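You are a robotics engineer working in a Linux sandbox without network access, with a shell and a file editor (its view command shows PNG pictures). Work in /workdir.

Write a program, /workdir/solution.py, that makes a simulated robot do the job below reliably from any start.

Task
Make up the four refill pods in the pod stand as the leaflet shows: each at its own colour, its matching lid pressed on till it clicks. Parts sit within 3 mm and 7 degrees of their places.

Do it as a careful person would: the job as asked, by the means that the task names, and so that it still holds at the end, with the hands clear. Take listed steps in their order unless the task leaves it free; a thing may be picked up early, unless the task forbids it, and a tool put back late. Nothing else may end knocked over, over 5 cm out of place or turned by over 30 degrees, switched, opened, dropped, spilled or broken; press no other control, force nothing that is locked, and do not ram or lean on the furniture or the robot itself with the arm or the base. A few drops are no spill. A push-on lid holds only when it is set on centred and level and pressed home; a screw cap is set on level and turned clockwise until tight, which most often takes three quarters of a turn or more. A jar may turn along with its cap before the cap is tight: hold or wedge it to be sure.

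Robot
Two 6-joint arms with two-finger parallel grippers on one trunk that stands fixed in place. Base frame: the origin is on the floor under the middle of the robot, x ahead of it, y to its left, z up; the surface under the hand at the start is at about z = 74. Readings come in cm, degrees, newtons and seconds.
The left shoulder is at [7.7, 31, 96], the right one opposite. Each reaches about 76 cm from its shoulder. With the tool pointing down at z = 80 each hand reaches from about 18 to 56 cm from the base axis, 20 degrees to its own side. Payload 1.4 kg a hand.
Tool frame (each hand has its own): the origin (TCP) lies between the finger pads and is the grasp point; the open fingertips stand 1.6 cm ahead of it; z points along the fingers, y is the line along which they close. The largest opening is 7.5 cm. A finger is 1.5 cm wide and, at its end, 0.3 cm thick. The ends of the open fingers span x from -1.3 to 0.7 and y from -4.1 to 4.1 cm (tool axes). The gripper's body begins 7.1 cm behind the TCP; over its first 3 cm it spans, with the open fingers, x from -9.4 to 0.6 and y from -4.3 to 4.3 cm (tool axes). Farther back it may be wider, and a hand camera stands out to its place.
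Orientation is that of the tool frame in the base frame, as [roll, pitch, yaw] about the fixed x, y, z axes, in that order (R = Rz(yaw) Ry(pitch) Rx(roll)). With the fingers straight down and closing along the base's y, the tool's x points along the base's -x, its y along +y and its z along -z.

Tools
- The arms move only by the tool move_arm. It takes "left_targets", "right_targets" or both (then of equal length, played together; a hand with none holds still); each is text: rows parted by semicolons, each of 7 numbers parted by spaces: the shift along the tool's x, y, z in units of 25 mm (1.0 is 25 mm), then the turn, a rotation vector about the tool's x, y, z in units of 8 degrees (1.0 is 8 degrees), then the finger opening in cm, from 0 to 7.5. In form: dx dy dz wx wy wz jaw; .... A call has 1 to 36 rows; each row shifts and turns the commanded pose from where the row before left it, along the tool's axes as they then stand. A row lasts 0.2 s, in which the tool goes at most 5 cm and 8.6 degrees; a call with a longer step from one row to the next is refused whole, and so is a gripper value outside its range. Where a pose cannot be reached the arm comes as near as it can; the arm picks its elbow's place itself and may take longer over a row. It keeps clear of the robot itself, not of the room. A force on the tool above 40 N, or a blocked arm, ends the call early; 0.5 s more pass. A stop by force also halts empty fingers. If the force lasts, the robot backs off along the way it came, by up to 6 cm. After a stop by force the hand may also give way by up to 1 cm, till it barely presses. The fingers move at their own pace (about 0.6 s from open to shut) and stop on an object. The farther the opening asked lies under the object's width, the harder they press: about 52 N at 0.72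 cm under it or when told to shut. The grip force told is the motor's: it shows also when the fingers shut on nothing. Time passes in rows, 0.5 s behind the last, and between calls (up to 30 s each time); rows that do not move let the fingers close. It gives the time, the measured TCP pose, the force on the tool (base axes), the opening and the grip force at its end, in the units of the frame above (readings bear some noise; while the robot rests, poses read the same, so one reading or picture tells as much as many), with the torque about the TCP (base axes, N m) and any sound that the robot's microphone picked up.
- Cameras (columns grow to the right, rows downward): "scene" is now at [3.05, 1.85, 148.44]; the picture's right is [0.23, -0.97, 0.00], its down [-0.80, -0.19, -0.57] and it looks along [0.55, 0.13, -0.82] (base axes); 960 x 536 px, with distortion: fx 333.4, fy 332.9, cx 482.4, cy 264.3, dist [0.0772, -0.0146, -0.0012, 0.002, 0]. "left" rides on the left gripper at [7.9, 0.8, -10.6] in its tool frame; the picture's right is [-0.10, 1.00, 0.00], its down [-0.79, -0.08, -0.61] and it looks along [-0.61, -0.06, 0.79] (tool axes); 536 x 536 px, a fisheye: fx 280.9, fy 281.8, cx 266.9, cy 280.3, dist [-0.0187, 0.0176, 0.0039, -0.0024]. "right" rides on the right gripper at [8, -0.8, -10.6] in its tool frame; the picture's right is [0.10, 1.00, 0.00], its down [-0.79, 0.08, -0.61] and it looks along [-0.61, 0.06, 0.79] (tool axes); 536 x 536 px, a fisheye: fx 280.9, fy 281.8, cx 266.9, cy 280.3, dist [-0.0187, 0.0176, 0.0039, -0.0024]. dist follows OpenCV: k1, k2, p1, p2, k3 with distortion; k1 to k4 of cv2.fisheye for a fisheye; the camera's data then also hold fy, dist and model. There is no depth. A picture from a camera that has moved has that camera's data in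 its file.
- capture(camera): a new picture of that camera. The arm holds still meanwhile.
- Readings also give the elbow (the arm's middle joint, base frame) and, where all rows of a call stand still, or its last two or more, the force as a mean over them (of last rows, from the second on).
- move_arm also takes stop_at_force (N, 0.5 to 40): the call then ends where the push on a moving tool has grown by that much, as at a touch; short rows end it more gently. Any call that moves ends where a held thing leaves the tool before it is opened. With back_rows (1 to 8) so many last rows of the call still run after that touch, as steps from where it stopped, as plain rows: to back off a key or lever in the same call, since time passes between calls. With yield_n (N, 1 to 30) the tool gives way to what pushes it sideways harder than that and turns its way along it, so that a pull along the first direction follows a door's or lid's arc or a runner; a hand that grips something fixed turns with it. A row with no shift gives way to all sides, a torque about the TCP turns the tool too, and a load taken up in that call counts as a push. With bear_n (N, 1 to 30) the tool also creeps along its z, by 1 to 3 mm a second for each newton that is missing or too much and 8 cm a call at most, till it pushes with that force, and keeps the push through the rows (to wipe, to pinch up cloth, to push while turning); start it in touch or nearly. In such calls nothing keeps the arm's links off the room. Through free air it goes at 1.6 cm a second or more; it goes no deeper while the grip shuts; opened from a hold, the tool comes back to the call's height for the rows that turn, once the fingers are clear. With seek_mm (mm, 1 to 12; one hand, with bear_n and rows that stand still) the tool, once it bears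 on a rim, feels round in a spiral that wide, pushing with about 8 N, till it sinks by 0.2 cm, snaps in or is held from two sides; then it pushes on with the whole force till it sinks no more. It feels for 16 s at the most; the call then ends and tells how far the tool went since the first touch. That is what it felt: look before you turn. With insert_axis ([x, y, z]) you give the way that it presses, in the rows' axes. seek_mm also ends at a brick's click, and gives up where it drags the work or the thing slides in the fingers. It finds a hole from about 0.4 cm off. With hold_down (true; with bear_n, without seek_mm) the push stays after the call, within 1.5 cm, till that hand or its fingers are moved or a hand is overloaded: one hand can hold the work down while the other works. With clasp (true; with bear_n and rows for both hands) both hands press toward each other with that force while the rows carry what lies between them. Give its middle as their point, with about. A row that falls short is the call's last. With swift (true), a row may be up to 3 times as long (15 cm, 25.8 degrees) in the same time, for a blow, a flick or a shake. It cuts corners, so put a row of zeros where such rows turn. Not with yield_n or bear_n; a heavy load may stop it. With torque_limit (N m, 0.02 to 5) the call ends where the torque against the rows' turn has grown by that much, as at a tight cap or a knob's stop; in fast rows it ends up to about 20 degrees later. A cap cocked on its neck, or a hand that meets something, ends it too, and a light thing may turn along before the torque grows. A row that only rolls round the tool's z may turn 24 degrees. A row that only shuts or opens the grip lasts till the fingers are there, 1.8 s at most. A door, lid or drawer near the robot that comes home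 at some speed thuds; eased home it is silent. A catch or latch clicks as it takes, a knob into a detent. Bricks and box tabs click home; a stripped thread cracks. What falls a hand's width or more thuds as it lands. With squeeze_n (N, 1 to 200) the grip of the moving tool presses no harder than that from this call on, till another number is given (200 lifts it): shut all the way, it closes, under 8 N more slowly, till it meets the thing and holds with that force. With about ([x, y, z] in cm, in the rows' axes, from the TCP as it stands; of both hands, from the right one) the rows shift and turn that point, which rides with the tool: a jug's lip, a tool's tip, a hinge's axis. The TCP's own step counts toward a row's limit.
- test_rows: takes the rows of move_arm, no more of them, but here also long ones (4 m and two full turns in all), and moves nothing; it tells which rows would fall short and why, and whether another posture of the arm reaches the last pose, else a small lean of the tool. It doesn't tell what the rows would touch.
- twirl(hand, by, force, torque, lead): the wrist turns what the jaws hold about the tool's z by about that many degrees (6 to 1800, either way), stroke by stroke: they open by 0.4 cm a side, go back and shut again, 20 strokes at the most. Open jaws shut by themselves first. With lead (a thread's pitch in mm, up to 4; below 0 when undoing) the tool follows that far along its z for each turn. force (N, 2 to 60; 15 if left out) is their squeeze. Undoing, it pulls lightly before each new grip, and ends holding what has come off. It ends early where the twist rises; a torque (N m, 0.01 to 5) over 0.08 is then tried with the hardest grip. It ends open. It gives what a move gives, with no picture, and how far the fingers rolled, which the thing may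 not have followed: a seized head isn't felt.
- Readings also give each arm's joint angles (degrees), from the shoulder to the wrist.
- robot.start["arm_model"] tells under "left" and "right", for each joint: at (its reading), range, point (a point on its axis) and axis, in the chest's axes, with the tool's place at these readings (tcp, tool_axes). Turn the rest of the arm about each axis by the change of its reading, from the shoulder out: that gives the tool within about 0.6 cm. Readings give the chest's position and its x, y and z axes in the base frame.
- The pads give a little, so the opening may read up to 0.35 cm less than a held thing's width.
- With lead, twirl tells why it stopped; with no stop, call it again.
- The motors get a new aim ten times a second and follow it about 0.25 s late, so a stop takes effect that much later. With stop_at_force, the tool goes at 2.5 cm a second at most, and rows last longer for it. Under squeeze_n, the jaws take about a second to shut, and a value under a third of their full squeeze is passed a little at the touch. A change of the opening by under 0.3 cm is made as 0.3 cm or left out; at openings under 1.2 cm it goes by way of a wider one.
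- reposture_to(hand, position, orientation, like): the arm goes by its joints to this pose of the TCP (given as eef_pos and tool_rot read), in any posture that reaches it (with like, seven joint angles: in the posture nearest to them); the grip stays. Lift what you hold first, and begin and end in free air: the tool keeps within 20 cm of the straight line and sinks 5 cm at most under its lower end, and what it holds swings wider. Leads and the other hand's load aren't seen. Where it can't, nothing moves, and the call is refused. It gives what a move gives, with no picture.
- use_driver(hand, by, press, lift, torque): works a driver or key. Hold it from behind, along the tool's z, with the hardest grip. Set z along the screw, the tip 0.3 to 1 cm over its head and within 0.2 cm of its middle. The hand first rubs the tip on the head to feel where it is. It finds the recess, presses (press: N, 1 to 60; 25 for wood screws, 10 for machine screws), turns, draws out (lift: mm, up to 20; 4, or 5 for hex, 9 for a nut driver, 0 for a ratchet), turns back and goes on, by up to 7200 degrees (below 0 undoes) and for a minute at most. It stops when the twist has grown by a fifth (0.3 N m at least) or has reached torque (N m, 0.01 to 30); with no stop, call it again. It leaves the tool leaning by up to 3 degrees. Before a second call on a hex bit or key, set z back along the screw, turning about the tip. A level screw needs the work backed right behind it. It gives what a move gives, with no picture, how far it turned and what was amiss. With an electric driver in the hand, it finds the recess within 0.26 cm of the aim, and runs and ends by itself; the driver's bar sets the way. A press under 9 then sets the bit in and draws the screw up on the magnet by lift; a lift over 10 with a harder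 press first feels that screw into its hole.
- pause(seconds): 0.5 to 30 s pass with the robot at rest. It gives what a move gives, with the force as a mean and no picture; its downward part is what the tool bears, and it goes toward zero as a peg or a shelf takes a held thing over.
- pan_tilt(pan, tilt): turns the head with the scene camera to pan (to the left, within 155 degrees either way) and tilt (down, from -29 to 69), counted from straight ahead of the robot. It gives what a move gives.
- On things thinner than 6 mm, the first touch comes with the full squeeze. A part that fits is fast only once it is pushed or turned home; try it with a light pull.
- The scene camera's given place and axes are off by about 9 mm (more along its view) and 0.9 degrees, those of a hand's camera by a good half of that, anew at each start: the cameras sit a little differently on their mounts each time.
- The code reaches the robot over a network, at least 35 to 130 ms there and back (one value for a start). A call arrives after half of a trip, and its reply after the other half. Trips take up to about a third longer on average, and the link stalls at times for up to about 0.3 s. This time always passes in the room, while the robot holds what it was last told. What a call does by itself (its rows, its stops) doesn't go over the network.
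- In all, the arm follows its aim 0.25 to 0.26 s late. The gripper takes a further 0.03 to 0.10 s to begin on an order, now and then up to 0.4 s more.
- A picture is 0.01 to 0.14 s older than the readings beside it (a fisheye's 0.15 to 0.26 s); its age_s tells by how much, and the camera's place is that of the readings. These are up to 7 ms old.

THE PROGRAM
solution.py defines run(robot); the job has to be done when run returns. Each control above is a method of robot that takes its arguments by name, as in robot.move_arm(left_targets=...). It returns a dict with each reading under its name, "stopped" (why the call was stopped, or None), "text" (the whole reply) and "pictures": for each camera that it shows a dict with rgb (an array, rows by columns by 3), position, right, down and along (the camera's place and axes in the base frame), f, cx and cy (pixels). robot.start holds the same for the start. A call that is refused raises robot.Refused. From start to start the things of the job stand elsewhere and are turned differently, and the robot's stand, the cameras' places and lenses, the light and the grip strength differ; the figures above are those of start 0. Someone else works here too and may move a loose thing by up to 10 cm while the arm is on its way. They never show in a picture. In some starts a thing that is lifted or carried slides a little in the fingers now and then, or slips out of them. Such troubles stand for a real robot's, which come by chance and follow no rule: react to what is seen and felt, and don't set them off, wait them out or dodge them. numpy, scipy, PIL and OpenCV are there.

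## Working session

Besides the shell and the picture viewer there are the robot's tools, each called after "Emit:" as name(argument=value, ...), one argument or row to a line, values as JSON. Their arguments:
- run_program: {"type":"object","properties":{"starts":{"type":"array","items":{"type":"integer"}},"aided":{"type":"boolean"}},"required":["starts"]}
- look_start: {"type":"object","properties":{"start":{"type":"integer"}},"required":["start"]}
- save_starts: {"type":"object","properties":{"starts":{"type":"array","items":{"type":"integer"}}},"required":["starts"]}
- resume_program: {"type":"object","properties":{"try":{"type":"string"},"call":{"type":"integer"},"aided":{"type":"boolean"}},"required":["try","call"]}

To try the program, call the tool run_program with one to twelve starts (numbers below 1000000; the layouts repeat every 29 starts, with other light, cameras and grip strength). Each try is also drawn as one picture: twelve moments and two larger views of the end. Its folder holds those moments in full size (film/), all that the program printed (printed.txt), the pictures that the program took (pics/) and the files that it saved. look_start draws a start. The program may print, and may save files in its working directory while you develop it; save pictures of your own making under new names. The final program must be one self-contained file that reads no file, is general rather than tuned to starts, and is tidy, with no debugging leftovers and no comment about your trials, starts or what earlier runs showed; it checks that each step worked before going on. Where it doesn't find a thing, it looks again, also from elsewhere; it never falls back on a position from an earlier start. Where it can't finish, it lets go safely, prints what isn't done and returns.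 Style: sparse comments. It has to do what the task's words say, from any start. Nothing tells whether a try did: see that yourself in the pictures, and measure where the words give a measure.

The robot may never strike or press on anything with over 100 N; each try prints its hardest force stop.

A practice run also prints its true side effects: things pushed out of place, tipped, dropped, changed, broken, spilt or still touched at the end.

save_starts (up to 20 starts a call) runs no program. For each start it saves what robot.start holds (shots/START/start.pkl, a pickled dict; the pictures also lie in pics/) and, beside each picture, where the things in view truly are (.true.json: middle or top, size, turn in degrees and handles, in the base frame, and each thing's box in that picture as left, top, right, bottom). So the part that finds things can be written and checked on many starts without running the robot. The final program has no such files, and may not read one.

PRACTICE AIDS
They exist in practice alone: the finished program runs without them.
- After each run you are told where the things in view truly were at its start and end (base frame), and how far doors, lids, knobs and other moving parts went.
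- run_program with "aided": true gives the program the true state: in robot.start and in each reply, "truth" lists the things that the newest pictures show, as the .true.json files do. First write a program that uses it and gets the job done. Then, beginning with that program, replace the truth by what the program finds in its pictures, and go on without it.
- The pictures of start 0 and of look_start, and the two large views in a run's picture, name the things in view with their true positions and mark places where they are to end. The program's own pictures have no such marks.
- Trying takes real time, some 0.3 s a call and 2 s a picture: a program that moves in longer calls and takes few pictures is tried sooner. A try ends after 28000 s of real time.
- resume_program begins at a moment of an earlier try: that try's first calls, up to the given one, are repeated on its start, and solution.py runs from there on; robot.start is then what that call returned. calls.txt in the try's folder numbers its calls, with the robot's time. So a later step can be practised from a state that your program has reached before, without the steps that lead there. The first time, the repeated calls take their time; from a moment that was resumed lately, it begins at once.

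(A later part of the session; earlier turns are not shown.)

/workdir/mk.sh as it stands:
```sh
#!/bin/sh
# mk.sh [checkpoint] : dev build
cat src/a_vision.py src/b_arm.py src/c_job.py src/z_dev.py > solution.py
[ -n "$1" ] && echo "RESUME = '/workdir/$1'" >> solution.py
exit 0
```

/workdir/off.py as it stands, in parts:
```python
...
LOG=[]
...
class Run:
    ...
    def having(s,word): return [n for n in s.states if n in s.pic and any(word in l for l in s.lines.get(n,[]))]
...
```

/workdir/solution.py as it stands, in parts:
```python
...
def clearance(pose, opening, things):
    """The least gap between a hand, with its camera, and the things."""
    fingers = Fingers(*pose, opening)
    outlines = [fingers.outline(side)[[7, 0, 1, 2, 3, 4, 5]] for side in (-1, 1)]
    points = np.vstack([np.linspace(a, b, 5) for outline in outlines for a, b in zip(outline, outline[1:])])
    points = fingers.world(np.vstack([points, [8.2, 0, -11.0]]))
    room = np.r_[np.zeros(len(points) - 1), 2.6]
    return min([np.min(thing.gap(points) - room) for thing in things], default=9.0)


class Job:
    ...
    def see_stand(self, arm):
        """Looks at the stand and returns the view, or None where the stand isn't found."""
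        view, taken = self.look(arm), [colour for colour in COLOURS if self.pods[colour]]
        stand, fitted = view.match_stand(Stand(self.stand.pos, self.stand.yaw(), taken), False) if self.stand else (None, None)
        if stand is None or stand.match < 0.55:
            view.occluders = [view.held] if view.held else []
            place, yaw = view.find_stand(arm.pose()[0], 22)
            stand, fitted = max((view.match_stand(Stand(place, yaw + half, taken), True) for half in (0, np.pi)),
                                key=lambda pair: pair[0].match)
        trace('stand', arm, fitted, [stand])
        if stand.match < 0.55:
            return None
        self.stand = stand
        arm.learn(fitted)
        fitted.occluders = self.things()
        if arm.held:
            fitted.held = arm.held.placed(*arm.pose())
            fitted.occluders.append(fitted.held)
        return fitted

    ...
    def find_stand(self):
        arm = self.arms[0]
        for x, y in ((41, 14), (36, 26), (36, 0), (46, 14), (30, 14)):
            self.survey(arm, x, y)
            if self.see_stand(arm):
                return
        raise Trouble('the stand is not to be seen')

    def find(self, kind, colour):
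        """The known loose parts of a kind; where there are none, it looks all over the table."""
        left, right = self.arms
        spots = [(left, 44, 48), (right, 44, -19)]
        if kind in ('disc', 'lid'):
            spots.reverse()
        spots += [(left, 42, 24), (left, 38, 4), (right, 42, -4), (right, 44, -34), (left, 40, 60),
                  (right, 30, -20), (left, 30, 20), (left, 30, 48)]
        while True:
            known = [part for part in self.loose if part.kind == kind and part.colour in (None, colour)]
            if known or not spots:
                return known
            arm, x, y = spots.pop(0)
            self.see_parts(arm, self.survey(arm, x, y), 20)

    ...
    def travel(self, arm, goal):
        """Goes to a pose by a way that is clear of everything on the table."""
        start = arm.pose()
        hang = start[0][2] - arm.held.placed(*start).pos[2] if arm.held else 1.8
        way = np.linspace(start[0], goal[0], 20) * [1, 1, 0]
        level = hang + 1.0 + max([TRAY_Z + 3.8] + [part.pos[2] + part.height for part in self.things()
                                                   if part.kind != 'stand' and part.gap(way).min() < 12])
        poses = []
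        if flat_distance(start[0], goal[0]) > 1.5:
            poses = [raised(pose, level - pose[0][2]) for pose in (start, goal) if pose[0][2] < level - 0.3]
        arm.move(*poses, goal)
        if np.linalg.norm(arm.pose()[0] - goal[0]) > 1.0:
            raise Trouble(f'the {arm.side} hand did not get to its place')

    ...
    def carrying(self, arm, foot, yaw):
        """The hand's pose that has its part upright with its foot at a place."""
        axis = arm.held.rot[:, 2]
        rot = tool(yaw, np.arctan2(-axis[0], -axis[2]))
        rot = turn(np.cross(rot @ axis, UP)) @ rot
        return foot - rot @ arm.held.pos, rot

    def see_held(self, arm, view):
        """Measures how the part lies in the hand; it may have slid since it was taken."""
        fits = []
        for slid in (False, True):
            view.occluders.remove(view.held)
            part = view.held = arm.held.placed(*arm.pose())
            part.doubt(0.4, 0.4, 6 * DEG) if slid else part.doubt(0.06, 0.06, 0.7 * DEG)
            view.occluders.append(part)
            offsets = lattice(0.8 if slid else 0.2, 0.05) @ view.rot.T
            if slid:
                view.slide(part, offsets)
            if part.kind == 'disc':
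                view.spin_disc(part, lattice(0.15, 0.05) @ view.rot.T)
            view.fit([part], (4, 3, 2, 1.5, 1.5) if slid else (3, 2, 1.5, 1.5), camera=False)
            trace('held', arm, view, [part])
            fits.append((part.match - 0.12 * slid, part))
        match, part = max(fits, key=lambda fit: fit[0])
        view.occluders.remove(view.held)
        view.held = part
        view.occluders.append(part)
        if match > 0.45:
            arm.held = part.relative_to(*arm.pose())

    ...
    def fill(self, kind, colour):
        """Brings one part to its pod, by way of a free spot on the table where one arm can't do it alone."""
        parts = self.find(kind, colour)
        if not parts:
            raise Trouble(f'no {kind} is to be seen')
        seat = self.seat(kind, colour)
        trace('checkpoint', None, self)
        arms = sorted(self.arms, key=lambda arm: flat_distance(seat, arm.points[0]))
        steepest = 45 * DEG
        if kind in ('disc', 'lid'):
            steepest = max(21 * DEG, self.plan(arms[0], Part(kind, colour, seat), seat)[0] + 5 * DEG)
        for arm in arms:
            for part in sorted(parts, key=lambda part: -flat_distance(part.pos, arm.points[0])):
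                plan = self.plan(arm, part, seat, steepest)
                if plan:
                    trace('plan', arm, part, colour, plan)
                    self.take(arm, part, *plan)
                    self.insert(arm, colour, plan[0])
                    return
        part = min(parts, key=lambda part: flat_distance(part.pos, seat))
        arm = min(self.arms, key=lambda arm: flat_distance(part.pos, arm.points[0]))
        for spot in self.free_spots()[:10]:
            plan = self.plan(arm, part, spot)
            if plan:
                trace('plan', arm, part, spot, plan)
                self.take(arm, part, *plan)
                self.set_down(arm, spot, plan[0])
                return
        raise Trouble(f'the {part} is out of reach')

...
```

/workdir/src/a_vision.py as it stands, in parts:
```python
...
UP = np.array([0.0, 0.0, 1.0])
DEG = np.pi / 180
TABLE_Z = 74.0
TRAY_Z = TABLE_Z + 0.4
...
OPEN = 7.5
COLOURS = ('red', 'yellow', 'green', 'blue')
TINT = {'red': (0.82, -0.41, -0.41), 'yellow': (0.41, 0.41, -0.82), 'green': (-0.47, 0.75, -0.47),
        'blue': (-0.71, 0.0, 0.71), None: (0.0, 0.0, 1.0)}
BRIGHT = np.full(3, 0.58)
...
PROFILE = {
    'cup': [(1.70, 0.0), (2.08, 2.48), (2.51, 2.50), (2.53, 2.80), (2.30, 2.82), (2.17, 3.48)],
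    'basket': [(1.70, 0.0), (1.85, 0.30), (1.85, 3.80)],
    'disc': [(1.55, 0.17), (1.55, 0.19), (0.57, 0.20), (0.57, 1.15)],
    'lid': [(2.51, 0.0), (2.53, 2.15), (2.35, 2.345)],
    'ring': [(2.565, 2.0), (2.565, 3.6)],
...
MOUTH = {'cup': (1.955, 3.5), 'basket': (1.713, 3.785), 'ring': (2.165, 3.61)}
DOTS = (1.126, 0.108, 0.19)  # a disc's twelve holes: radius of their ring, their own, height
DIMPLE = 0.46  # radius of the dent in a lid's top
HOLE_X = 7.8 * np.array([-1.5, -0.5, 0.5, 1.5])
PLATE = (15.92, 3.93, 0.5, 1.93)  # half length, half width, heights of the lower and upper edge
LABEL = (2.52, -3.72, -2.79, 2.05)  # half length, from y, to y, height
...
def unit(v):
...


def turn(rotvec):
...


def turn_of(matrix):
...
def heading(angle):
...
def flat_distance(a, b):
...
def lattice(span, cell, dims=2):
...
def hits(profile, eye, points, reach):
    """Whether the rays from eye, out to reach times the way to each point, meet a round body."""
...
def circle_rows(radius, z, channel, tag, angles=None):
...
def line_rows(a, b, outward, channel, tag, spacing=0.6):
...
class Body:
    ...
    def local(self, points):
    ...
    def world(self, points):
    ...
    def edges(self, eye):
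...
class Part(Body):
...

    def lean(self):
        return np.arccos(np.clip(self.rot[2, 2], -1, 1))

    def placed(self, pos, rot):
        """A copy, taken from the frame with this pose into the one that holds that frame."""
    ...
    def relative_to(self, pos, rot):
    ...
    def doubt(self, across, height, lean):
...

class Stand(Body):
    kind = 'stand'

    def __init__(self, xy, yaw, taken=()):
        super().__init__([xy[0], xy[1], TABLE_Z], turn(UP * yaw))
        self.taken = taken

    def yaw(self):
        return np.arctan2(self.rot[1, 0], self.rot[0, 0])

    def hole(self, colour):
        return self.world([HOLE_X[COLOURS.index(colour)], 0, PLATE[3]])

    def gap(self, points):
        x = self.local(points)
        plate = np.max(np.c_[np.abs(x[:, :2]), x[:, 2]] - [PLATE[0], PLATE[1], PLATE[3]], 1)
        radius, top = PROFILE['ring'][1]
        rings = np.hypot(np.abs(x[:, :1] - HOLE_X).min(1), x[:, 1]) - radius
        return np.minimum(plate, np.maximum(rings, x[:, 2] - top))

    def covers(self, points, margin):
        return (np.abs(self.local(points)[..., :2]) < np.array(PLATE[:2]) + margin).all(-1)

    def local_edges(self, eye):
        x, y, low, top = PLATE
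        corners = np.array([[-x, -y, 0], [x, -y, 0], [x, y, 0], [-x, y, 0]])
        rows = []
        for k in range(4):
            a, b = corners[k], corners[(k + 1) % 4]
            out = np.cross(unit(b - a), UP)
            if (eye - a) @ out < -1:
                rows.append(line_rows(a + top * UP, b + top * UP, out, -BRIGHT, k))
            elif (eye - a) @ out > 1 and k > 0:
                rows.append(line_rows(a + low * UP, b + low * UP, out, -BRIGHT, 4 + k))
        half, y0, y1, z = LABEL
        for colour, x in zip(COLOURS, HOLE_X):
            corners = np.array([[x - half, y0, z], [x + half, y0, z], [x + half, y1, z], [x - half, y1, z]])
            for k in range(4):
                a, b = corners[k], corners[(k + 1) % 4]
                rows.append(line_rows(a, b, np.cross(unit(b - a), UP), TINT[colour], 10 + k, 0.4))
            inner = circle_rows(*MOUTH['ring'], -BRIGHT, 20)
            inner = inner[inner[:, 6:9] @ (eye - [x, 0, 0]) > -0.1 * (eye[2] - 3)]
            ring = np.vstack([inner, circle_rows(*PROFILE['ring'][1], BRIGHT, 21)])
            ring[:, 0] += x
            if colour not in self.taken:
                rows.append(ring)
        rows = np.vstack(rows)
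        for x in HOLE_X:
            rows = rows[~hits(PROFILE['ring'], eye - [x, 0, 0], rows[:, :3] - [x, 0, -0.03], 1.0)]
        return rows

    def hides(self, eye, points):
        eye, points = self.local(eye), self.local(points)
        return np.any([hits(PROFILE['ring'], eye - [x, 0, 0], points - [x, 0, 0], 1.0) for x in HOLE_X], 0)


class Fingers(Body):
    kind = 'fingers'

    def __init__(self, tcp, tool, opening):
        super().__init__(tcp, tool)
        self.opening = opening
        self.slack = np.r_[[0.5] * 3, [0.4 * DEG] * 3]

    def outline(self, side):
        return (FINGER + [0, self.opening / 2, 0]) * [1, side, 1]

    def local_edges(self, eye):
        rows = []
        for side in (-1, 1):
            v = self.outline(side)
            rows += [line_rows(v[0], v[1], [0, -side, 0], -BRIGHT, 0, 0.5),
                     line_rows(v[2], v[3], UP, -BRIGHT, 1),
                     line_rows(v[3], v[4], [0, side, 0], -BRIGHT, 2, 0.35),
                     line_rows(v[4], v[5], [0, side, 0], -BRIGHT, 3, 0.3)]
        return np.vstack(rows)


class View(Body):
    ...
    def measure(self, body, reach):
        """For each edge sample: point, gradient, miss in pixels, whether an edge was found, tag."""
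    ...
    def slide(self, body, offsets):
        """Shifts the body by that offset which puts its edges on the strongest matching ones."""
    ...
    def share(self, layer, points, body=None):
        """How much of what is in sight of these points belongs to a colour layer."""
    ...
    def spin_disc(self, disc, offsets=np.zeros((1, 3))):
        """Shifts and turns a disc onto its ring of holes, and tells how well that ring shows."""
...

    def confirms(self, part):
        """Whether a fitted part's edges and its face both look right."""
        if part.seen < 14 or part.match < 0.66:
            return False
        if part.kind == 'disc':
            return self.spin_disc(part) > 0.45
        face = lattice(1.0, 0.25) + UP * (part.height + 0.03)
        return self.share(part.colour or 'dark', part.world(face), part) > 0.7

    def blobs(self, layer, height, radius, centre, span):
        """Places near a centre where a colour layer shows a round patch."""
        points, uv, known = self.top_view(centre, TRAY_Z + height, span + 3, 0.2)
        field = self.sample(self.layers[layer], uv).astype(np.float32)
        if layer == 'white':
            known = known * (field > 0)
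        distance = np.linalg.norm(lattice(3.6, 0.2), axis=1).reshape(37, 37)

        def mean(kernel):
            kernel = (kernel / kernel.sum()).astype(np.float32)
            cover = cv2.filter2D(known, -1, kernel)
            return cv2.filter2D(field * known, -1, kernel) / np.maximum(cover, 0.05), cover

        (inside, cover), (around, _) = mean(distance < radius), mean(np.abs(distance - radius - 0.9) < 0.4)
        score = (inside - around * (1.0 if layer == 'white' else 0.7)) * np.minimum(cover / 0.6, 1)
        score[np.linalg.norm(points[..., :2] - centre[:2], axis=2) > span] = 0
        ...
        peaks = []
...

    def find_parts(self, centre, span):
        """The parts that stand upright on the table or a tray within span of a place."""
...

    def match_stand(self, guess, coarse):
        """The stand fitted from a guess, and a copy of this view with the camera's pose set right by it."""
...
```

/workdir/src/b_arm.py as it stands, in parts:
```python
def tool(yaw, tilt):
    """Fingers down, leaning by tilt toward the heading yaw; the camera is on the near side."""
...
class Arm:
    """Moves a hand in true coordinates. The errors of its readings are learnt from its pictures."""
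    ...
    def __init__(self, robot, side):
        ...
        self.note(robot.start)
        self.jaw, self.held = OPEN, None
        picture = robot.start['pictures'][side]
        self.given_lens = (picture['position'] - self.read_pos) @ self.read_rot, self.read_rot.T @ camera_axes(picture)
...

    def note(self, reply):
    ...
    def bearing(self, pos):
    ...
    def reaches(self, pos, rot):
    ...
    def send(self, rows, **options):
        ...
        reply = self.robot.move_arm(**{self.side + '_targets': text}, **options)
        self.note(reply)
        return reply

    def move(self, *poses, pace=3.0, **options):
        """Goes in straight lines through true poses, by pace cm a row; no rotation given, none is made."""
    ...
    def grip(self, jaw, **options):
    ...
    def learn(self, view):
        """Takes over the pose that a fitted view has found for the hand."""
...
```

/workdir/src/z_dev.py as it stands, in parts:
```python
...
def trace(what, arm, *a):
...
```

```bash
cd /workdir; python3 - <<'E'
s=open('src/a_vision.py').read()
s=s.replace("DIMPLE = 0.46","DIMPLE = 0.51")
a=s.index('class Stand(Body)'); b=s.index('class Fingers')
s=s[:a]+'''class Stand(Body):
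    """The stand with the parts seated in it; pods holds those for each colour, in the stand's frame."""
    kind = 'stand'

    def __init__(self, xy, yaw, pods):
        super().__init__([xy[0], xy[1], TABLE_Z], turn(UP * yaw))
        self.pods = pods

    def yaw(self):
        return np.arctan2(self.rot[1, 0], self.rot[0, 0])

    def hole(self, colour):
        return self.world([HOLE_X[COLOURS.index(colour)], 0, PLATE[3]])

    def contents(self):
        return [part for parts in self.pods.values() for part in parts]

    def top(self):
        return self.pos[2] + max([MOUTH['ring'][1]] + [part.top() for part in self.contents()])

    def without(self, colour):
        other = copy(self)
        other.pods = {**self.pods, colour: []}
        return other

    def gap(self, points):
        x = self.local(points)
        plate = np.max(np.c_[np.abs(x[:, :2]), x[:, 2]] - [PLATE[0], PLATE[1], PLATE[3]], 1)
        radius, top = PROFILE['ring'][1]
        rings = np.maximum(np.hypot(np.abs(x[:, :1] - HOLE_X).min(1), x[:, 1]) - radius, x[:, 2] - top)
        return np.min([plate, rings] + [part.gap(x) for part in self.contents()], 0)

    def covers(self, points, margin):
        return (np.abs(self.local(points)[..., :2]) < np.array(PLATE[:2]) + margin).all(-1)

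    def local_edges(self, eye):
        x, y, low, top = PLATE
        corners = np.array([[-x, -y, 0], [x, -y, 0], [x, y, 0], [-x, y, 0]])
        rows = []
        for k in range(4):
            a, b = corners[k], corners[(k + 1) % 4]
            out = np.cross(unit(b - a), UP)
            if (eye - a) @ out < -1:
                rows.append(line_rows(a + top * UP, b + top * UP, out, -BRIGHT, k))
            elif (eye - a) @ out > 1 and k > 0:
                rows.append(line_rows(a + low * UP, b + low * UP, out, -BRIGHT, 4 + k))
        half, y0, y1, z = LABEL
        for colour, x in zip(COLOURS, HOLE_X):
            corners = np.array([[x - half, y0, z], [x + half, y0, z], [x + half, y1, z], [x - half, y1, z]])
            for k in range(4):
                a, b = corners[k], corners[(k + 1) % 4]
                rows.append(line_rows(a, b, np.cross(unit(b - a), UP), TINT[colour], 30, 0.4))
            if not self.pods[colour]:
                inner = circle_rows(*MOUTH['ring'], -BRIGHT, 20)
                inner = inner[inner[:, 6:9] @ (eye - [x, 0, 0]) > -0.1 * (eye[2] - 3)]
                rows.append(np.vstack([inner, circle_rows(*PROFILE['ring'][1], BRIGHT, 21)]) + np.eye(13)[0] * x)
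        rows = np.vstack(rows)
        return rows[~self.local_hides(eye, rows[:, :3] + 0.03 * UP)]

    def local_hides(self, eye, points):
        return np.any([hits(PROFILE['ring'], eye - [x, 0, 0], points - [x, 0, 0], 1.0) for x in HOLE_X]
                      + [part.hides(eye, points) for part in self.contents() if part.kind != 'disc'], 0)

    def hides(self, eye, points):
        return self.local_hides(self.local(eye), self.local(points))


'''+s[b:]
s=s.replace('''    def lean(self):''','''    def top(self):
        return self.pos[2] + self.height

    def lean(self):''')
a=s.index('    def match_stand')
s=s[:a]+'''    def match_stand(self, guess, span, reaches):
        """The stand fitted from a guess, and a copy of this view with the camera's pose set right by it."""
        stand, view = copy(guess), copy(self)
        view.occluders = [stand] + [other for other in self.occluders if other.kind != 'stand']
        view.slide(stand, lattice(span, span / 14))
        view.fit([stand], reaches + (4, 2.5, 1.5, 1.5))
        _, _, miss, found, tags = view.measure(stand, 1.5)
        labels = (found & (np.abs(miss) < 0.9))[tags == 30]
        stand.match = min(stand.match, labels.sum() / max(len(labels), 20))
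        return stand, view
'''
a=s.index('    def confirms'); b=s.index('    def blobs')
s=s[:a]+'''    def confirms(self, part):
        """Whether enough of a fitted part is in sight, and its edges and its face both look right."""
        if part.seen < 0.4 * len(part.edges(self.pos)) or part.match < 0.62:
            return False
        if part.kind == 'disc':
            return self.spin_disc(part) > 0.45
        face = lattice(1.0, 0.25) + UP * (part.height + 0.03)
        return self.share(part.colour or 'dark', part.world(face), part) > 0.7

'''+s[b:]
open('src/a_vision.py','w').write(s)

s=open('src/b_arm.py').read()
s=s.replace("        self.jaw, self.held = OPEN, None\n","        self.jaw, self.held, self.clicked = OPEN, None, False\n")
s=s.replace('''        self.note(reply)
        return reply
''','''        self.note(reply)
        self.clicked |= any('snap' in line or 'click' in line for line in reply['text'].splitlines() if 'heard' in line)
        return reply
''')
open('src/b_arm.py','w').write(s)
E
cat > src/c_job.py <<'E'


KINDS = ('cup', 'basket', 'disc', 'lid')
GRIP = np.array([-0.1, 0.0, 1.15])  # the point between the pads that a held part's axis runs through
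TIP = np.array([0.58, 0.0, 1.6])  # the lowest corner of the fingertips
WIDTH = {'cup': 5.05, 'basket': 3.7, 'disc': 1.14, 'lid': 5.05}
TIP_HEIGHT = {'cup': 2.05, 'basket': 2.9, 'disc': 0.42, 'lid': 1.2}  # of the fingertips above the foot
SEAT_Z = {'cup': 76.03, 'basket': 76.32, 'disc': 79.48, 'lid': 78.88}
ENTRY_Z = {'cup': 77.6, 'basket': 79.55, 'disc': 80.1, 'lid': 80.1}
TIP_FLOOR_Z = {'cup': 77.75, 'basket': 79.72, 'disc': 79.6, 'lid': 77.75}
SQUEEZE = 15
PARK = {'left': np.array([29.0, 42.0, 95.0]), 'right': np.array([29.0, -30.0, 95.0])}


class Trouble(Exception):
    """A step did not work; the hand is clear of things and the step may be tried afresh."""


def grasp_pose(part, yaw, tilt):
    rot = tool(yaw, tilt)
    point = part.world(UP * TIP_HEIGHT[part.kind]) + UP * (rot @ (GRIP - TIP))[2]
    return point - rot @ GRIP, rot


def raised(pose, height):
    return pose[0] + UP * height, pose[1]


def apart(pose, other):
    return np.linalg.norm(pose[0] - other[0]), np.linalg.norm(turn_of(pose[1] @ other[1].T))


def clearance(pose, opening, things):
    """The least gap between a hand, with its camera, and the things."""
    fingers = Fingers(*pose, opening)
    outlines = [fingers.outline(side)[[7, 0, 1, 2, 3, 4, 5]] for side in (-1, 1)]
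    points = np.vstack([np.linspace(a, b, 5) for outline in outlines for a, b in zip(outline, outline[1:])])
    points = fingers.world(np.vstack([points, [8.2, 0, -11.0]]))
    room = np.r_[np.zeros(len(points) - 1), 2.6]
    return min([np.min(thing.gap(points) - room) for thing in things], default=9.0)


class Job:
    def __init__(self, robot):
        self.arms = [Arm(robot, 'left'), Arm(robot, 'right')]
        self.active = self.arms[0]
        self.stand = None
        self.pods = {colour: [] for colour in COLOURS}
        self.closed = set()
        self.loose = []
        self.shunned = []  # things that stand for places where no part should be set down
        self.lost_at = None

    # Seeing

    def things(self):
        return ([self.stand] if self.stand else []) + self.loose

    def look(self, arm):
        view = arm.look()
        self.furnish(view, arm)
        return view

    def furnish(self, view, arm):
        view.held = arm.held and arm.held.placed(*arm.pose())
        view.occluders = self.things() + [view.held] * bool(arm.held)

    def see_parts(self, arm, centre, span):
        """Looks at the loose parts around a place, and returns those that it finds."""
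        view = self.look(arm)
        found = view.find_parts(centre, span)
        if found:
            view.occluders = [thing for thing in view.occluders if thing not in self.loose] + found
            view.fit(found, (2.5, 1.5, 1.5))
            arm.learn(view)
        trace('parts', arm, view, found)
        found = [part for part in found if part.match > 0.55]
        self.loose = found + [old for old in self.loose if not any(
            flat_distance(old.pos, new.pos) < 3 or new.colour and str(new) == str(old) for new in found)]
        return found

    def stand_fits(self, view, centre):
        """Ever wider attempts to fit the stand."""
        if self.stand:
            guess = Stand(self.stand.pos, self.stand.yaw(), self.pods)
            guess.slack[[0, 1, 5]] = 0.4, 0.4, 1.5 * DEG
            yield view.match_stand(guess, 1.0, ())
            yield view.match_stand(guess, 2.5, (9, 7, 5))
        place, yaw = view.find_stand(centre, 22)
        for half in (0, np.pi):
            yield view.match_stand(Stand(place, yaw + half, self.pods), 2.5, (12, 9, 7, 5))

    def see_stand(self, arm):
        """Looks at the stand and returns the view, or None where the stand isn't found."""
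        fits = []
        for fit in self.stand_fits(self.look(arm), arm.pose()[0]):
            fits.append(fit)
            if fit[0].match > 0.8:
                break
        stand, view = max(fits, key=lambda fit: fit[0].match)
        trace('stand', arm, view, [stand])
        if stand.match < 0.6:
            return None
        self.stand = stand
        arm.learn(view)
        self.furnish(view, arm)
        return view

    def see_held(self, arm, view):
        """Measures how the part lies in the hand; it may have slid since it was taken."""
        fits = []
        for slid in (False, True):
            self.furnish(view, arm)
            part = view.held.doubt(0.4, 0.4, 6 * DEG) if slid else view.held.doubt(0.06, 0.06, 0.7 * DEG)
            if slid:
                view.slide(part, lattice(0.9, 0.06) @ view.rot.T)
            if part.kind == 'disc':
                view.spin_disc(part, lattice(0.15, 0.05) @ view.rot.T)
            view.fit([part], (6, 4) * slid + (3, 2, 1.5, 1.5), camera=False)
            trace('held', arm, view, [part])
            fits.append((part.match - 0.2 * slid, part))
            if part.match > 0.8:
                break
        match, part = max(fits, key=lambda fit: fit[0])
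        if match > 0.4:
            arm.held = part.relative_to(*arm.pose())
        self.furnish(view, arm)

    def pod(self, view, colour):
        """The parts of a pod as things of their own in a view."""
        parts = [part.placed(self.stand.pos, self.stand.rot) for part in self.pods[colour]]
        for part in parts:
            part.seated, part.filled = True, part is not parts[-1]
        view.occluders = [self.stand.without(colour)] + parts + self.loose + [view.held] * bool(view.held)
        return parts

    def seat(self, kind, colour):
        parts = self.pods[colour]
        place = self.stand.hole(colour) if kind == 'cup' else self.stand.world(parts[kind == 'disc'].pos)
        return Part(kind, colour if kind in ('cup', 'lid') else None, [place[0], place[1], SEAT_Z[kind]])

    def see_seat(self, view, colour):
        """Measures where the cup, and the basket in it, sit in the play of their hole."""
        parts = [part.doubt(0.06, 0.02, 0) for part in self.pod(view, colour)[:2]]
        view.fit(parts, (3, 2, 1.5, 1.5), camera=False)
        trace('pod', None, view, parts)
        for k, part in enumerate(parts):
            if part.match > 0.65 and part.seen > 14 and flat_distance(part.pos, self.stand.hole(colour)) < 0.3:
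                self.pods[colour][k] = part.relative_to(self.stand.pos, self.stand.rot)

    def sits(self, view, colour):
        """Whether the last part of a pod is seen in its seat."""
        part = self.pod(view, colour)[-1].doubt(0.1, 0.1, 2 * DEG)
        seat = part.pos
        if part.kind == 'disc':
            view.spin_disc(part, lattice(0.2, 0.05))
        view.fit([part], (3, 2, 1.5, 1.5), camera=False)
        trace('pod', None, view, [part])
        if not view.confirms(part) or part.lean() > 6 * DEG or abs(part.pos[2] - seat[2]) > (0.5 if part.kind == 'lid' else 0.25):
            return False
        part = Part(part.kind, part.colour, [part.pos[0], part.pos[1], seat[2]])
        self.pods[colour][-1] = part.relative_to(self.stand.pos, self.stand.rot)
        return True

    def survey(self, arm, x, y):
        """Brings a camera over a place; a held part stays upright."""
        place = np.array([x, y, 93.0])
        self.use(arm)
        yaw = arm.bearing(place)
        rot = self.carrying(arm, place, yaw)[1] if arm.held else tool(yaw, 12 * DEG)
        while not arm.reaches(place, rot) and flat_distance(place, arm.points[0]) > 34:
            place = place - heading(yaw)
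        self.travel(arm, (place, rot))
        return place + 3 * heading(yaw)

    def find_stand(self, arm):
        spots = [(41, 14), (36, 26), (36, 0), (48, 14), (30, 14), (44, 36), (40, -14)]
        for x, y in ([self.stand.pos[:2] - [4, 0]] if self.stand else []) + spots:
            self.survey(arm, x, y)
            if self.see_stand(arm):
                return
        raise Trouble('the stand is not to be seen')

    def find(self, kind, colour):
        """The known loose parts of a kind; where there are none, it looks all over the table."""
        spots = [(44, 48), (44, -19)][::1 if kind in ('cup', 'basket') else -1]
        spots += [(42, 24), (40, 2), (44, -36), (42, 62), (30, -20), (30, 20), (30, 48), (52, 12)]
        while True:
            known = [part for part in self.loose if part.kind == kind and part.colour in (None, colour)]
            if not self.lost_at and (known or not spots):
                return known
            spot, self.lost_at = self.lost_at or spots.pop(0), None
            arm = self.nearest_arms(spot)[0]
            self.see_parts(arm, self.survey(arm, *spot), 20)

    # Moving

    def nearest_arms(self, place):
        return sorted(self.arms, key=lambda arm: flat_distance(place, arm.points[0]))

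    def use(self, arm):
        if arm is not self.active:
            self.park(self.active)
        self.active = arm

    def park(self, arm):
        self.travel(arm, (PARK[arm.side], tool(0, 0)))

    def move(self, arm, *poses, pace=3.0):
        """Moves a hand and notices when its part has slipped out."""
        arm.move(*poses, pace=pace)
        if arm.held and arm.opening < WIDTH[arm.held.kind] - 0.8:
            part, arm.held, self.lost_at = arm.held, None, tuple(arm.pose()[0][:2])
            arm.move((arm.pose()[0] + 4 * UP, None))
            arm.jaw = OPEN
            raise Trouble(f'the {part} slipped out of the hand')

    def travel(self, arm, goal):
        """Goes to a pose by a way that is clear of everything on the table."""
        for _ in range(2):
            start, poses = arm.pose(), []
            if flat_distance(start[0], goal[0]) > 1.5:
                way = np.linspace(start[0], goal[0], 20) * [1, 1, 0]
                hang = max(1.8, start[0][2] - arm.held.placed(*start).pos[2] if arm.held else 0)
                level = hang + 1.0 + max([TRAY_Z + 3.8] + [thing.top() for thing in self.things() if thing.gap(way).min() < 12])
                poses = [raised(pose, level - pose[0][2]) for pose in (start, goal) if pose[0][2] < level - 0.3]
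            self.move(arm, *poses, goal)
            if apart(arm.pose(), goal)[0] < 0.8:
                return
        raise Trouble(f'the {arm.side} hand did not get to its place')

    def settle(self, arm, pos, across, height=0.15):
        """Works off what the soft joints fall short by, and tells whether the hand got down to the place."""
        for attempt in range(4):
            miss = arm.pose()[0] - pos
            if np.hypot(*miss[:2]) < across and abs(miss[2]) < height or miss[2] > (0.3 if attempt else 0.6):
                break
            self.move(arm, (pos, None), pace=1.0)
        trace('settle', arm, pos)
        return arm.pose()[0][2] - pos[2] < 0.3

    def back_off(self, arm, why):
        self.move(arm, (arm.pose()[0] + 4 * UP, None), pace=1.5)
        raise Trouble(why)

    # Planning

    def best_yaw(self, arm, part, tilt):
        """The cost and the heading of the best grasp of a part where it is, or None."""
        things = [thing for thing in self.loose if flat_distance(thing.pos, part.pos) > 1.5] + [self.stand]
        for colour in COLOURS:
            if flat_distance(self.stand.hole(colour), part.pos) < 1.5:
                things[-1] = self.stand.without(colour)
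        far = flat_distance(part.pos, arm.points[0]) > 45 and tilt > 25 * DEG
        options = []
        for swing in (0, -15, 15, -30, 30, -45, 45, -60, 60, -80, 80)[:7 if far else 11]:
            yaw = arm.bearing(part.pos) + swing * DEG
            gap = clearance(grasp_pose(part, yaw, tilt), WIDTH[part.kind] + 1.4, things)
            options.append((abs(swing) / 60 + 6 * max(0.0, 0.9 - gap), yaw))
        for cost, yaw in sorted(options):
            pose = grasp_pose(part, yaw, tilt)
            if arm.reaches(*raised(pose, max(3.0, 85.0 - pose[0][2]))) and arm.reaches(*pose):
                return cost, yaw
        return None

    def plan(self, arm, part, goal, steepest=45 * DEG):
        """The tilt and the heading with which an arm can take a part and set it down at a goal."""
        reach = max(flat_distance(place, arm.points[0]) for place in (part.pos, goal.pos))
        plans = []
        for tilt in np.arange(8 * DEG, steepest, 4 * DEG):
            if reach < 47 + 27 * np.sin(tilt) and len(plans) < 2:
                take = self.best_yaw(arm, part, tilt)
                put = take and self.best_yaw(arm, goal, tilt)
                if put:
                    plans.append((take[0] + put[0] + tilt / (12 * DEG), tilt, take[1]))
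        return min(plans)[1:] if plans else None

    def free_spots(self, kind):
        """Stand-ins for a part at places on the bare table that both arms reach, the handiest first."""
        spots = lattice(24, 2.0) + [36, 0, TABLE_Z]
        spots = spots[(spots[:, 0] > 27) & np.all([thing.gap(spots) > 6 for thing in self.things() + self.shunned], 0)]
        spots = sorted(spots, key=lambda spot: max(flat_distance(spot, arm.points[0]) for arm in self.arms) + abs(spot[0] - 33))
        return [Part(kind, None, spot) for spot in spots[:30]]

    def held_tilt(self, arm):
        axis = arm.held.rot[:, 2]
        return np.arctan2(-axis[0], -axis[2])

    def carrying(self, arm, foot, yaw):
        """The hand's pose that has its part upright with its foot at a place."""
        rot = tool(yaw, self.held_tilt(arm))
        rot = turn(np.cross(rot @ arm.held.rot[:, 2], UP)) @ rot
        return foot - rot @ arm.held.pos, rot

    # Handling

    def take(self, arm, part, tilt, yaw):
        kind = part.kind
        self.use(arm)
        arm.jaw = WIDTH[kind] + 1.4
        lift = part.height - TIP_HEIGHT[kind] + 2.0
        for _ in range(3):
            self.travel(arm, raised(grasp_pose(part, yaw, tilt), lift))
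            self.loose.remove(part)
            part = next((new for new in self.see_parts(arm, part.pos, 12)
                         if str(new) == str(part) and flat_distance(new.pos, part.pos) < 2.5), None)
            if part is None:
                raise Trouble(f'a {kind} has left its place')
            pose = grasp_pose(part, yaw, tilt)
            distance, angle = apart(raised(pose, lift), arm.pose())
            if distance < 1.0 and angle < 2 * DEG:
                break
        arm.move(raised(pose, lift - 1.5), raised(pose, 0.5), pace=1.0)
        if self.settle(arm, pose[0] + 0.5 * UP, 0.3, 0.5):
            arm.move((pose[0], None), pace=1.0)
        if not self.settle(arm, pose[0], 0.12):
            self.back_off(arm, f'the fingers did not get round the {part}')
        reply = arm.grip(0.0, squeeze_n=SQUEEZE)
        trace('grip', arm, reply)
        if abs(arm.opening - WIDTH[kind] + 0.1) > 0.45:
            arm.grip(WIDTH[kind] + 1.4)
            self.back_off(arm, f'the grasp of the {part} missed')
        self.loose.remove(part)
        if part.pos[2] > TABLE_Z + 0.2:
            self.shunned.append(part)
        arm.held = part.relative_to(*arm.pose())
        arm.held.pos[1] -= arm.held.world(UP * TIP_HEIGHT[kind])[1]

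    def release(self, arm):
        kind, arm.held = arm.held.kind, None
        arm.grip(WIDTH[kind] + (0.7 if kind == 'disc' else 1.2))
        arm.move((arm.pose()[0] + 3.7 * UP, None), pace=1.5)

    def set_down(self, arm):
        """Sets the held part down on a free spot of the table."""
        for _ in range(4):
            options = ((spot, self.best_yaw(arm, spot, self.held_tilt(arm))) for spot in self.free_spots(arm.held.kind))
            spot, (_, yaw) = next((option for option in options if option[1]), (None, (0, 0)))
            if spot is None:
                break
            self.travel(arm, self.carrying(arm, spot.pos + 5 * UP, yaw))
            view = self.look(arm)
            self.see_held(arm, view)
            if view.share('table', lattice(3.5, 0.25) + spot.pos) < 0.9:
                self.shunned.append(spot)
                continue
            pose = self.carrying(arm, spot.pos, yaw)
            self.move(arm, raised(pose, 0.8), pace=1.5)
            self.move(arm, (pose[0] - 0.05 * UP, None), pace=0.5)
            trace('settle', arm, pose[0])
            self.loose.append(Part(arm.held.kind, arm.held.colour, spot.pos))
            return self.release(arm)
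        raise Trouble('there is no free spot on the table')

    def insert(self, arm, colour):
        kind = arm.held.kind

        def at(z):
            return self.carrying(arm, self.seat(kind, colour).pos * [1, 1, 0] + UP * z, grasp[1])

        hover = ENTRY_Z[kind] + (1.5 if kind == 'lid' else 1.0)
        grasp, planned_for = None, None
        for _ in range(5):
            if grasp is None or flat_distance(planned_for, self.stand.hole(colour)) > 2.5:
                planned_for = self.stand.hole(colour)
                grasp = self.best_yaw(arm, self.seat(kind, colour), self.held_tilt(arm))
                if grasp is None:
                    return self.set_down(arm)
            self.travel(arm, at(hover))
            view = self.see_stand(arm)
            if view is None:
                self.find_stand(arm)
                continue
            self.see_held(arm, view)
            if self.pods[colour]:
                self.see_seat(view, colour)
            distance, angle = apart(at(hover), arm.pose())
            if distance < 0.8 and angle < 3 * DEG:
                break
        else:
            raise Trouble(f'the {arm.held} could not be lined up')
        arm.clicked = False
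        entry, down = at(ENTRY_Z[kind] + 0.25), at(SEAT_Z[kind])
        down = raised(down, max(0.0, TIP_FLOOR_Z[kind] - (down[0] + down[1] @ TIP)[2]))
        self.move(arm, entry, pace=1.0)
        self.settle(arm, entry[0], 0.1 if kind == 'cup' else 0.06, 0.25)
        for goal in np.linspace(entry[0], down[0], int((entry[0] - down[0])[2] / 1.1) + 2)[1:]:
            self.move(arm, (goal, None), pace=0.6)
            if not self.settle(arm, goal, 0.3, 0.25):
                self.back_off(arm, f'the {arm.held} did not go in')
        self.release(arm)
        self.pods[colour].append(self.seat(kind, colour).relative_to(self.stand.pos, self.stand.rot))
        if not self.check(arm, colour):
            self.pods[colour].pop()
            self.lost_at = tuple(self.stand.hole(colour)[:2])
            raise Trouble(f'the {kind} does not sit right')
        if arm.clicked and kind == 'lid':
            self.closed.add(colour)

    def check(self, arm, colour):
        """Whether the last part of a pod sits right, seen from here or else from higher up."""
        for _ in range(2):
            view = self.see_stand(arm)
            if view and self.sits(view, colour):
                return True
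            pos, rot = arm.pose()
            arm.jaw = OPEN
            self.travel(arm, (pos + 3 * UP + 2 * rot[:, 1] - 2 * heading(arm.bearing(pos)), rot))
        return False

    def press(self, colour):
        """Presses a lid with the shut fingertips until it clicks."""
        lid = self.seat('lid', colour)
        arm, (tilt, yaw) = next(((arm, plan) for arm in [self.active] + self.arms
                                 for plan in [self.plan(arm, lid, lid)] if plan), (None, (0, 0)))
        if arm is None:
            raise Trouble('the lid is out of reach')
        self.use(arm)
        rot = arm.pose()[1]
        if flat_distance(arm.pose()[0], lid.pos) > 1.5:
            rot = tool(yaw, tilt)
            self.travel(arm, raised(grasp_pose(lid, yaw, tilt), 3.7))
            if not self.check(arm, colour):
                raise Trouble('the lid does not sit right')
            return
        touch = lid.world(UP * lid.height) - rot @ TIP
        arm.grip(0.0)
        arm.move((touch + 0.4 * UP, None), pace=1.0)
        self.settle(arm, touch + 0.4 * UP, 0.12, 0.3)
        arm.clicked, depth, idle = False, 0.0, arm.force[2]
        while not arm.clicked and arm.force[2] - idle < 32 and arm.force[2] < 35 and depth < 4.5:
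            step = 0.9 if depth == 0 else 0.4 if arm.force[2] - idle < 22 else 0.2
            depth += step
            stopped = arm.move((arm.pose()[0] - step * UP, None), pace=0.3)['stopped']
            trace('settle', arm, touch)
            if stopped:
                break
        arm.move((arm.pose()[0] + (depth + 2.5) * UP, None), pace=1.5)
        if not arm.clicked:
            raise Trouble('the lid did not click')
        self.closed.add(colour)

    def fetch(self, kind, colour):
        """Takes a part for a pod; where no arm can bring it there alone, it goes to a spot between the arms."""
        parts = self.find(kind, colour)
        if not parts:
            raise Trouble(f'no {kind} is to be seen')
        trace('checkpoint', None, self)
        seat = self.seat(kind, colour)
        arms, steepest = self.nearest_arms(seat.pos), 45 * DEG
        least = self.plan(arms[0], seat, seat)
        if least is None:
            raise Trouble('the pod is out of reach')
        if kind in ('disc', 'lid'):
            steepest = max(21 * DEG, least[0] + 5 * DEG)
        for arm in arms:
            for part in sorted(parts, key=lambda part: -flat_distance(part.pos, arm.points[0])):
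                plan = self.plan(arm, part, seat, steepest)
                if plan:
                    trace('plan', arm, part, colour, plan)
                    return self.take(arm, part, *plan)
        part = min(parts, key=lambda part: flat_distance(part.pos, seat.pos))
        arm = self.nearest_arms(part.pos)[0]
        for spot in self.free_spots(kind)[:8]:
            plan = self.plan(arm, part, spot)
            if plan:
                trace('plan', arm, part, spot.pos, plan)
                self.take(arm, part, *plan)
                return self.set_down(arm)
        raise Trouble(f'the {part} is out of reach')

    def done(self, kind, colour):
        return colour in self.closed if kind == 'lid' else len(self.pods[colour]) > KINDS.index(kind)

    def complete(self, kind, colour):
        """Does one step of the leaflet for one pod, trying afresh after each trouble."""
        troubles = 0
        for _ in range(24):
            if self.done(kind, colour) or troubles > 5:
                break
            try:
                if len(self.pods[colour]) == len(KINDS):
                    self.press(colour)
                elif self.active.held:
                    self.insert(self.active, colour)
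                else:
                    self.fetch(kind, colour)
            except Trouble as trouble:
                print(f'{colour} pod: {trouble}')
                trace('trouble', None, trouble)
                troubles += 1 + 2 * str(trouble).endswith('to be seen')
        if self.active.held:
            self.set_down(self.active)

    def work(self):
        if not self.stand:
            self.find_stand(self.active)
        for step, kind in enumerate(KINDS):
            for colour in sorted(COLOURS, key=lambda c: -flat_distance(self.stand.hole(c), self.arms[0].points[0])):
                if len(self.pods[colour]) >= step:
                    self.complete(kind, colour)
        self.park(self.active)
        print('closed:', sorted(self.closed))


def run(robot):
    Job(robot).work()
E
./mk.sh; cat > tmp/t1.py <<'E'
import sys; sys.path.insert(0,'/workdir')
from off import *
import time
def fix(job):
    if job.stand: job.stand.pods=job.pods
    job.lost_at=None; job.shunned=[]
r=Run('009_start4')
for n in (214,221,437,232,406):
    job,arm=r.at(n); fix(job); t=time.time()
    print(n,[(s.pos[:2].round(1),round(s.yaw()/DEG),round(s.match,2)) for s,v in job.stand_fits(job.look(arm),arm.pose()[0])],time.time()-t)
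for n in (475,497):
    job,arm=r.at(n); fix(job); job.see_parts(arm,arm.pose()[0],20); print(LOG[-1])
r=Run('009_start16')
for n in r.having('held'):
    job,arm=r.at(n); fix(job); LOG.clear(); v=job.see_stand(arm); job.see_held(arm,v); print('\n'.join(l[:150] for l in LOG[1:]))
E
python3 tmp/t1.py
```

```text
214 [(array([43.5, 10.3]), -153, np.float64(0.6)), (array([43.5, 10.3]), -153, np.float64(0.6)), (array([42.8, 11.1]), 27, np.float64(0.0)), (array([43., 11.]), -153, np.float64(0.6))] 1.2609901428222656
221 [(array([43.5, 10.4]), -153, np.float64(0.6)), (array([43.5, 10.4]), -153, np.float64(0.6)), (array([42.7, 11.1]), 28, np.float64(0.0)), (array([42.8, 11. ]), -152, np.float64(0.6))] 1.1576659679412842
437 [(array([43.3, 10.5]), -153, np.float64(0.71)), (array([43.3, 10.5]), -153, np.float64(0.71)), (array([42.2, 11.7]), 29, np.float64(0.03)), (array([42.8, 10.9]), -152, np.float64(0.71))] 1.1975388526916504
232 [(array([43.6, 10. ]), -152, np.float64(1.0)), (array([43.6, 10. ]), -152, np.float64(1.0)), (array([43.7,  9.7]), 27, np.float64(0.0)), (array([43.6,  9.9]), -152, np.float64(1.0))] 1.0642704963684082
406 [(array([43.5, 10. ]), -152, np.float64(0.99)), (array([43.5, 10. ]), -152, np.float64(0.99)), (array([43.6,  9.8]), 27, np.float64(0.0)), (array([43.6, 10. ]), -152, np.float64(1.0))] 1.0738751888275146
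#475 parts right moved [-0. -0.  0.] [ 0.  0. -0.] | 
#497 parts right moved [-0. -0.  0.] [0. 0. 0.] | 
#11 held blue cup [49.29  3.96 78.74] lean [-0.6  -0.82] m 0.75 110 moved [ 0.   -0.04  0.03] TRUE [49.8, 4.0] [78.7, 82.3] tilt 1
#11 held blue cup [49.29  3.95 78.74] lean [-0.62 -0.82] m 0.76 109 moved [ 0.01 -0.05  0.02] TRUE [49.8, 4.0] [78.7, 82.3] tilt 1
#24 held green cup [48.54 11.08 78.75] lean [0.28 0.71] m 0.6 99 moved [-0.06 -0.05  0.04] TRUE [49.3, 11.2] [78.7, 82.2] tilt 1
#24 held green cup [48.44 11.09 78.82] lean [0.89 0.94] m 0.59 99 moved [-0.12 -0.02  0.11] TRUE [49.3, 11.2] [78.7, 82.2] tilt 1
#38 held yellow cup [48.28 19.26 78.76] lean [ 0.42 -0.57] m 0.83 106 moved [ 0.08 -0.03 -0.04] TRUE [48.9, 19.2] [78.8, 82.3] tilt 0
#51 held red cup [48.09 27.27 78.51] lean [0.12 0.06] m 0.71 103 moved [ 0.01  0.04 -0.03] TRUE [48.8, 27.1] [78.5, 82.0] tilt 0
#51 held red cup [48.09 27.27 78.51] lean [0.14 0.05] m 0.72 103 moved [ 0.01  0.04 -0.03] TRUE [48.8, 27.1] [78.5, 82.0] tilt 0
#64 held basket [49.57  4.16 80.66] lean [-0.17  0.06] m 0.24 41 moved [ 0.01 -0.    0.06] TRUE [50.1, 3.9] [80.8, 84.7] tilt 0
#64 held basket [50.    3.9  80.84] lean [-0.65  0.3 ] m 0.98 41 moved [ 0.4  -0.24  0.24] TRUE [50.1, 3.9] [80.8, 84.7] tilt 0
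#66 held basket [48.99  3.9  80.24] lean [ 0.29 -0.34] m 1.0 41 moved [-0. -0.  0.] TRUE [49.4, 4.2] [80.2, 84.1] tilt 1
#80 held basket [48.54 11.4  80.45] lean [ 0.67 -0.71] m 0.93 41 moved [-0.    0.   -0.03] TRUE [49.2, 11.4] [80.4, 84.3] tilt 1
#95 held basket [48.3  19.18 80.71] lean [ 0.53 -0.11] m 0.9 41 moved [ 0.01 -0.   -0.03] TRUE [49.1, 19.1] [80.6, 84.5] tilt 0
#110 held basket [47.96 27.   80.43] lean [ 0.81 -0.28] m 0.88 41 moved [ 0.02 -0.   -0.04] TRUE [48.8, 26.8] [80.2, 84.1] tilt 1
#130 held disc [48.56  3.78 81.16] lean [0.61 0.07] m 0.67 63 moved [-0.01 -0.02  0.04] TRUE [49.2, 3.8] [80.9, 82.1] tilt 0
#130 held disc [48.52  3.74 81.23] lean [ 0.57 -1.06] m 0.64 61 moved [-0.05 -0.06  0.11] TRUE [49.2, 3.8] [80.9, 82.1] tilt 0
#159 held disc [49.61 12.25 81.26] lean [-0.9   0.21] m 0.82 65 moved [-0.04  0.03 -0.09] TRUE [50.2, 12.1] [81.1, 82.3] tilt 1
#161 held disc [48.66 11.58 81.05] lean [-0.36  0.36] m 0.8 66 moved [-0.01 -0.01 -0.01] TRUE [49.6, 11.6] [80.9, 82.2] tilt 0
#185 held disc [48.42 19.2  81.39] lean [-0.63  0.09] m 0.83 58 moved [-0.03  0.01 -0.02] TRUE [49.3, 19.2] [81.3, 82.5] tilt 0
#209 held disc [48.2  26.96 81.27] lean [-0.68  0.4 ] m 0.83 66 moved [-0.04  0.01 -0.04] TRUE [49.1, 26.9] [81.1, 82.3] tilt 0
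#222 held blue lid [49.06  4.17 81.62] lean [-0.94 -0.62] m 0.87 77 moved [ 0.05  0.05 -0.03] TRUE [56.1, -7.1] [74.4, 76.7] tilt 0
#267 held green lid [49.5  12.37 81.66] lean [-0.66 -0.04] m 0.49 77 moved [ 0.07 -0.03 -0.11] TRUE [50.1, 12.2] [81.6, 84.0] tilt 0
#267 held green lid [49.66 12.27 81.51] lean [-1.53  1.08] m 0.65 81 moved [ 0.21 -0.11 -0.26] TRUE [50.1, 12.2] [81.6, 84.0] tilt 0
#269 held green lid [48.74 11.5  81.47] lean [ 1.03 -0.09] m 0.53 79 moved [ 0.08 -0.04 -0.03] TRUE [49.4, 11.7] [81.4, 84.2] tilt 3
#269 held green lid [48.92 11.44 81.29] lean [-0.06  0.24] m 0.51 82 moved [ 0.24 -0.09 -0.21] TRUE [49.4, 11.7] [81.4, 84.2] tilt 3
#313 held yellow lid [48.25 19.32 81.73] lean [-0.82  0.17] m 0.78 78 moved [ 0.15 -0.04 -0.11] TRUE [49.0, 19.3] [81.7, 84.1] tilt 0
#313 held yellow lid [48.34 19.28 81.64] lean [-1.37  0.65] m 0.85 80 moved [ 0.23 -0.07 -0.2 ] TRUE [49.0, 19.3] [81.7, 84.1] tilt 0
#356 held red lid [48.16 27.26 81.6 ] lean [-0.68 -0.08] m 0.59 76 moved [ 0.22 -0.   -0.06] TRUE [48.9, 27.1] [81.5, 83.9] tilt 1
#356 held red lid [48.36 27.21 81.42] lean [-1.8   0.68] m 0.75 81 moved [ 0.39 -0.04 -0.24] TRUE [48.9, 27.1] [81.5, 83.9] tilt 1
#358 held red lid [48.24 27.27 81.65] lean [-0.3   0.53] m 0.64 80 moved [ 0.01  0.01 -0.01] TRUE [48.8, 27.2] [81.6, 84.4] tilt 5
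#358 held red lid [48.15 27.28 81.73] lean [3.81 0.12] m 0.78 80 moved [-0.    0.01  0.07] TRUE [48.8, 27.2] [81.6, 84.4] tilt 5
```

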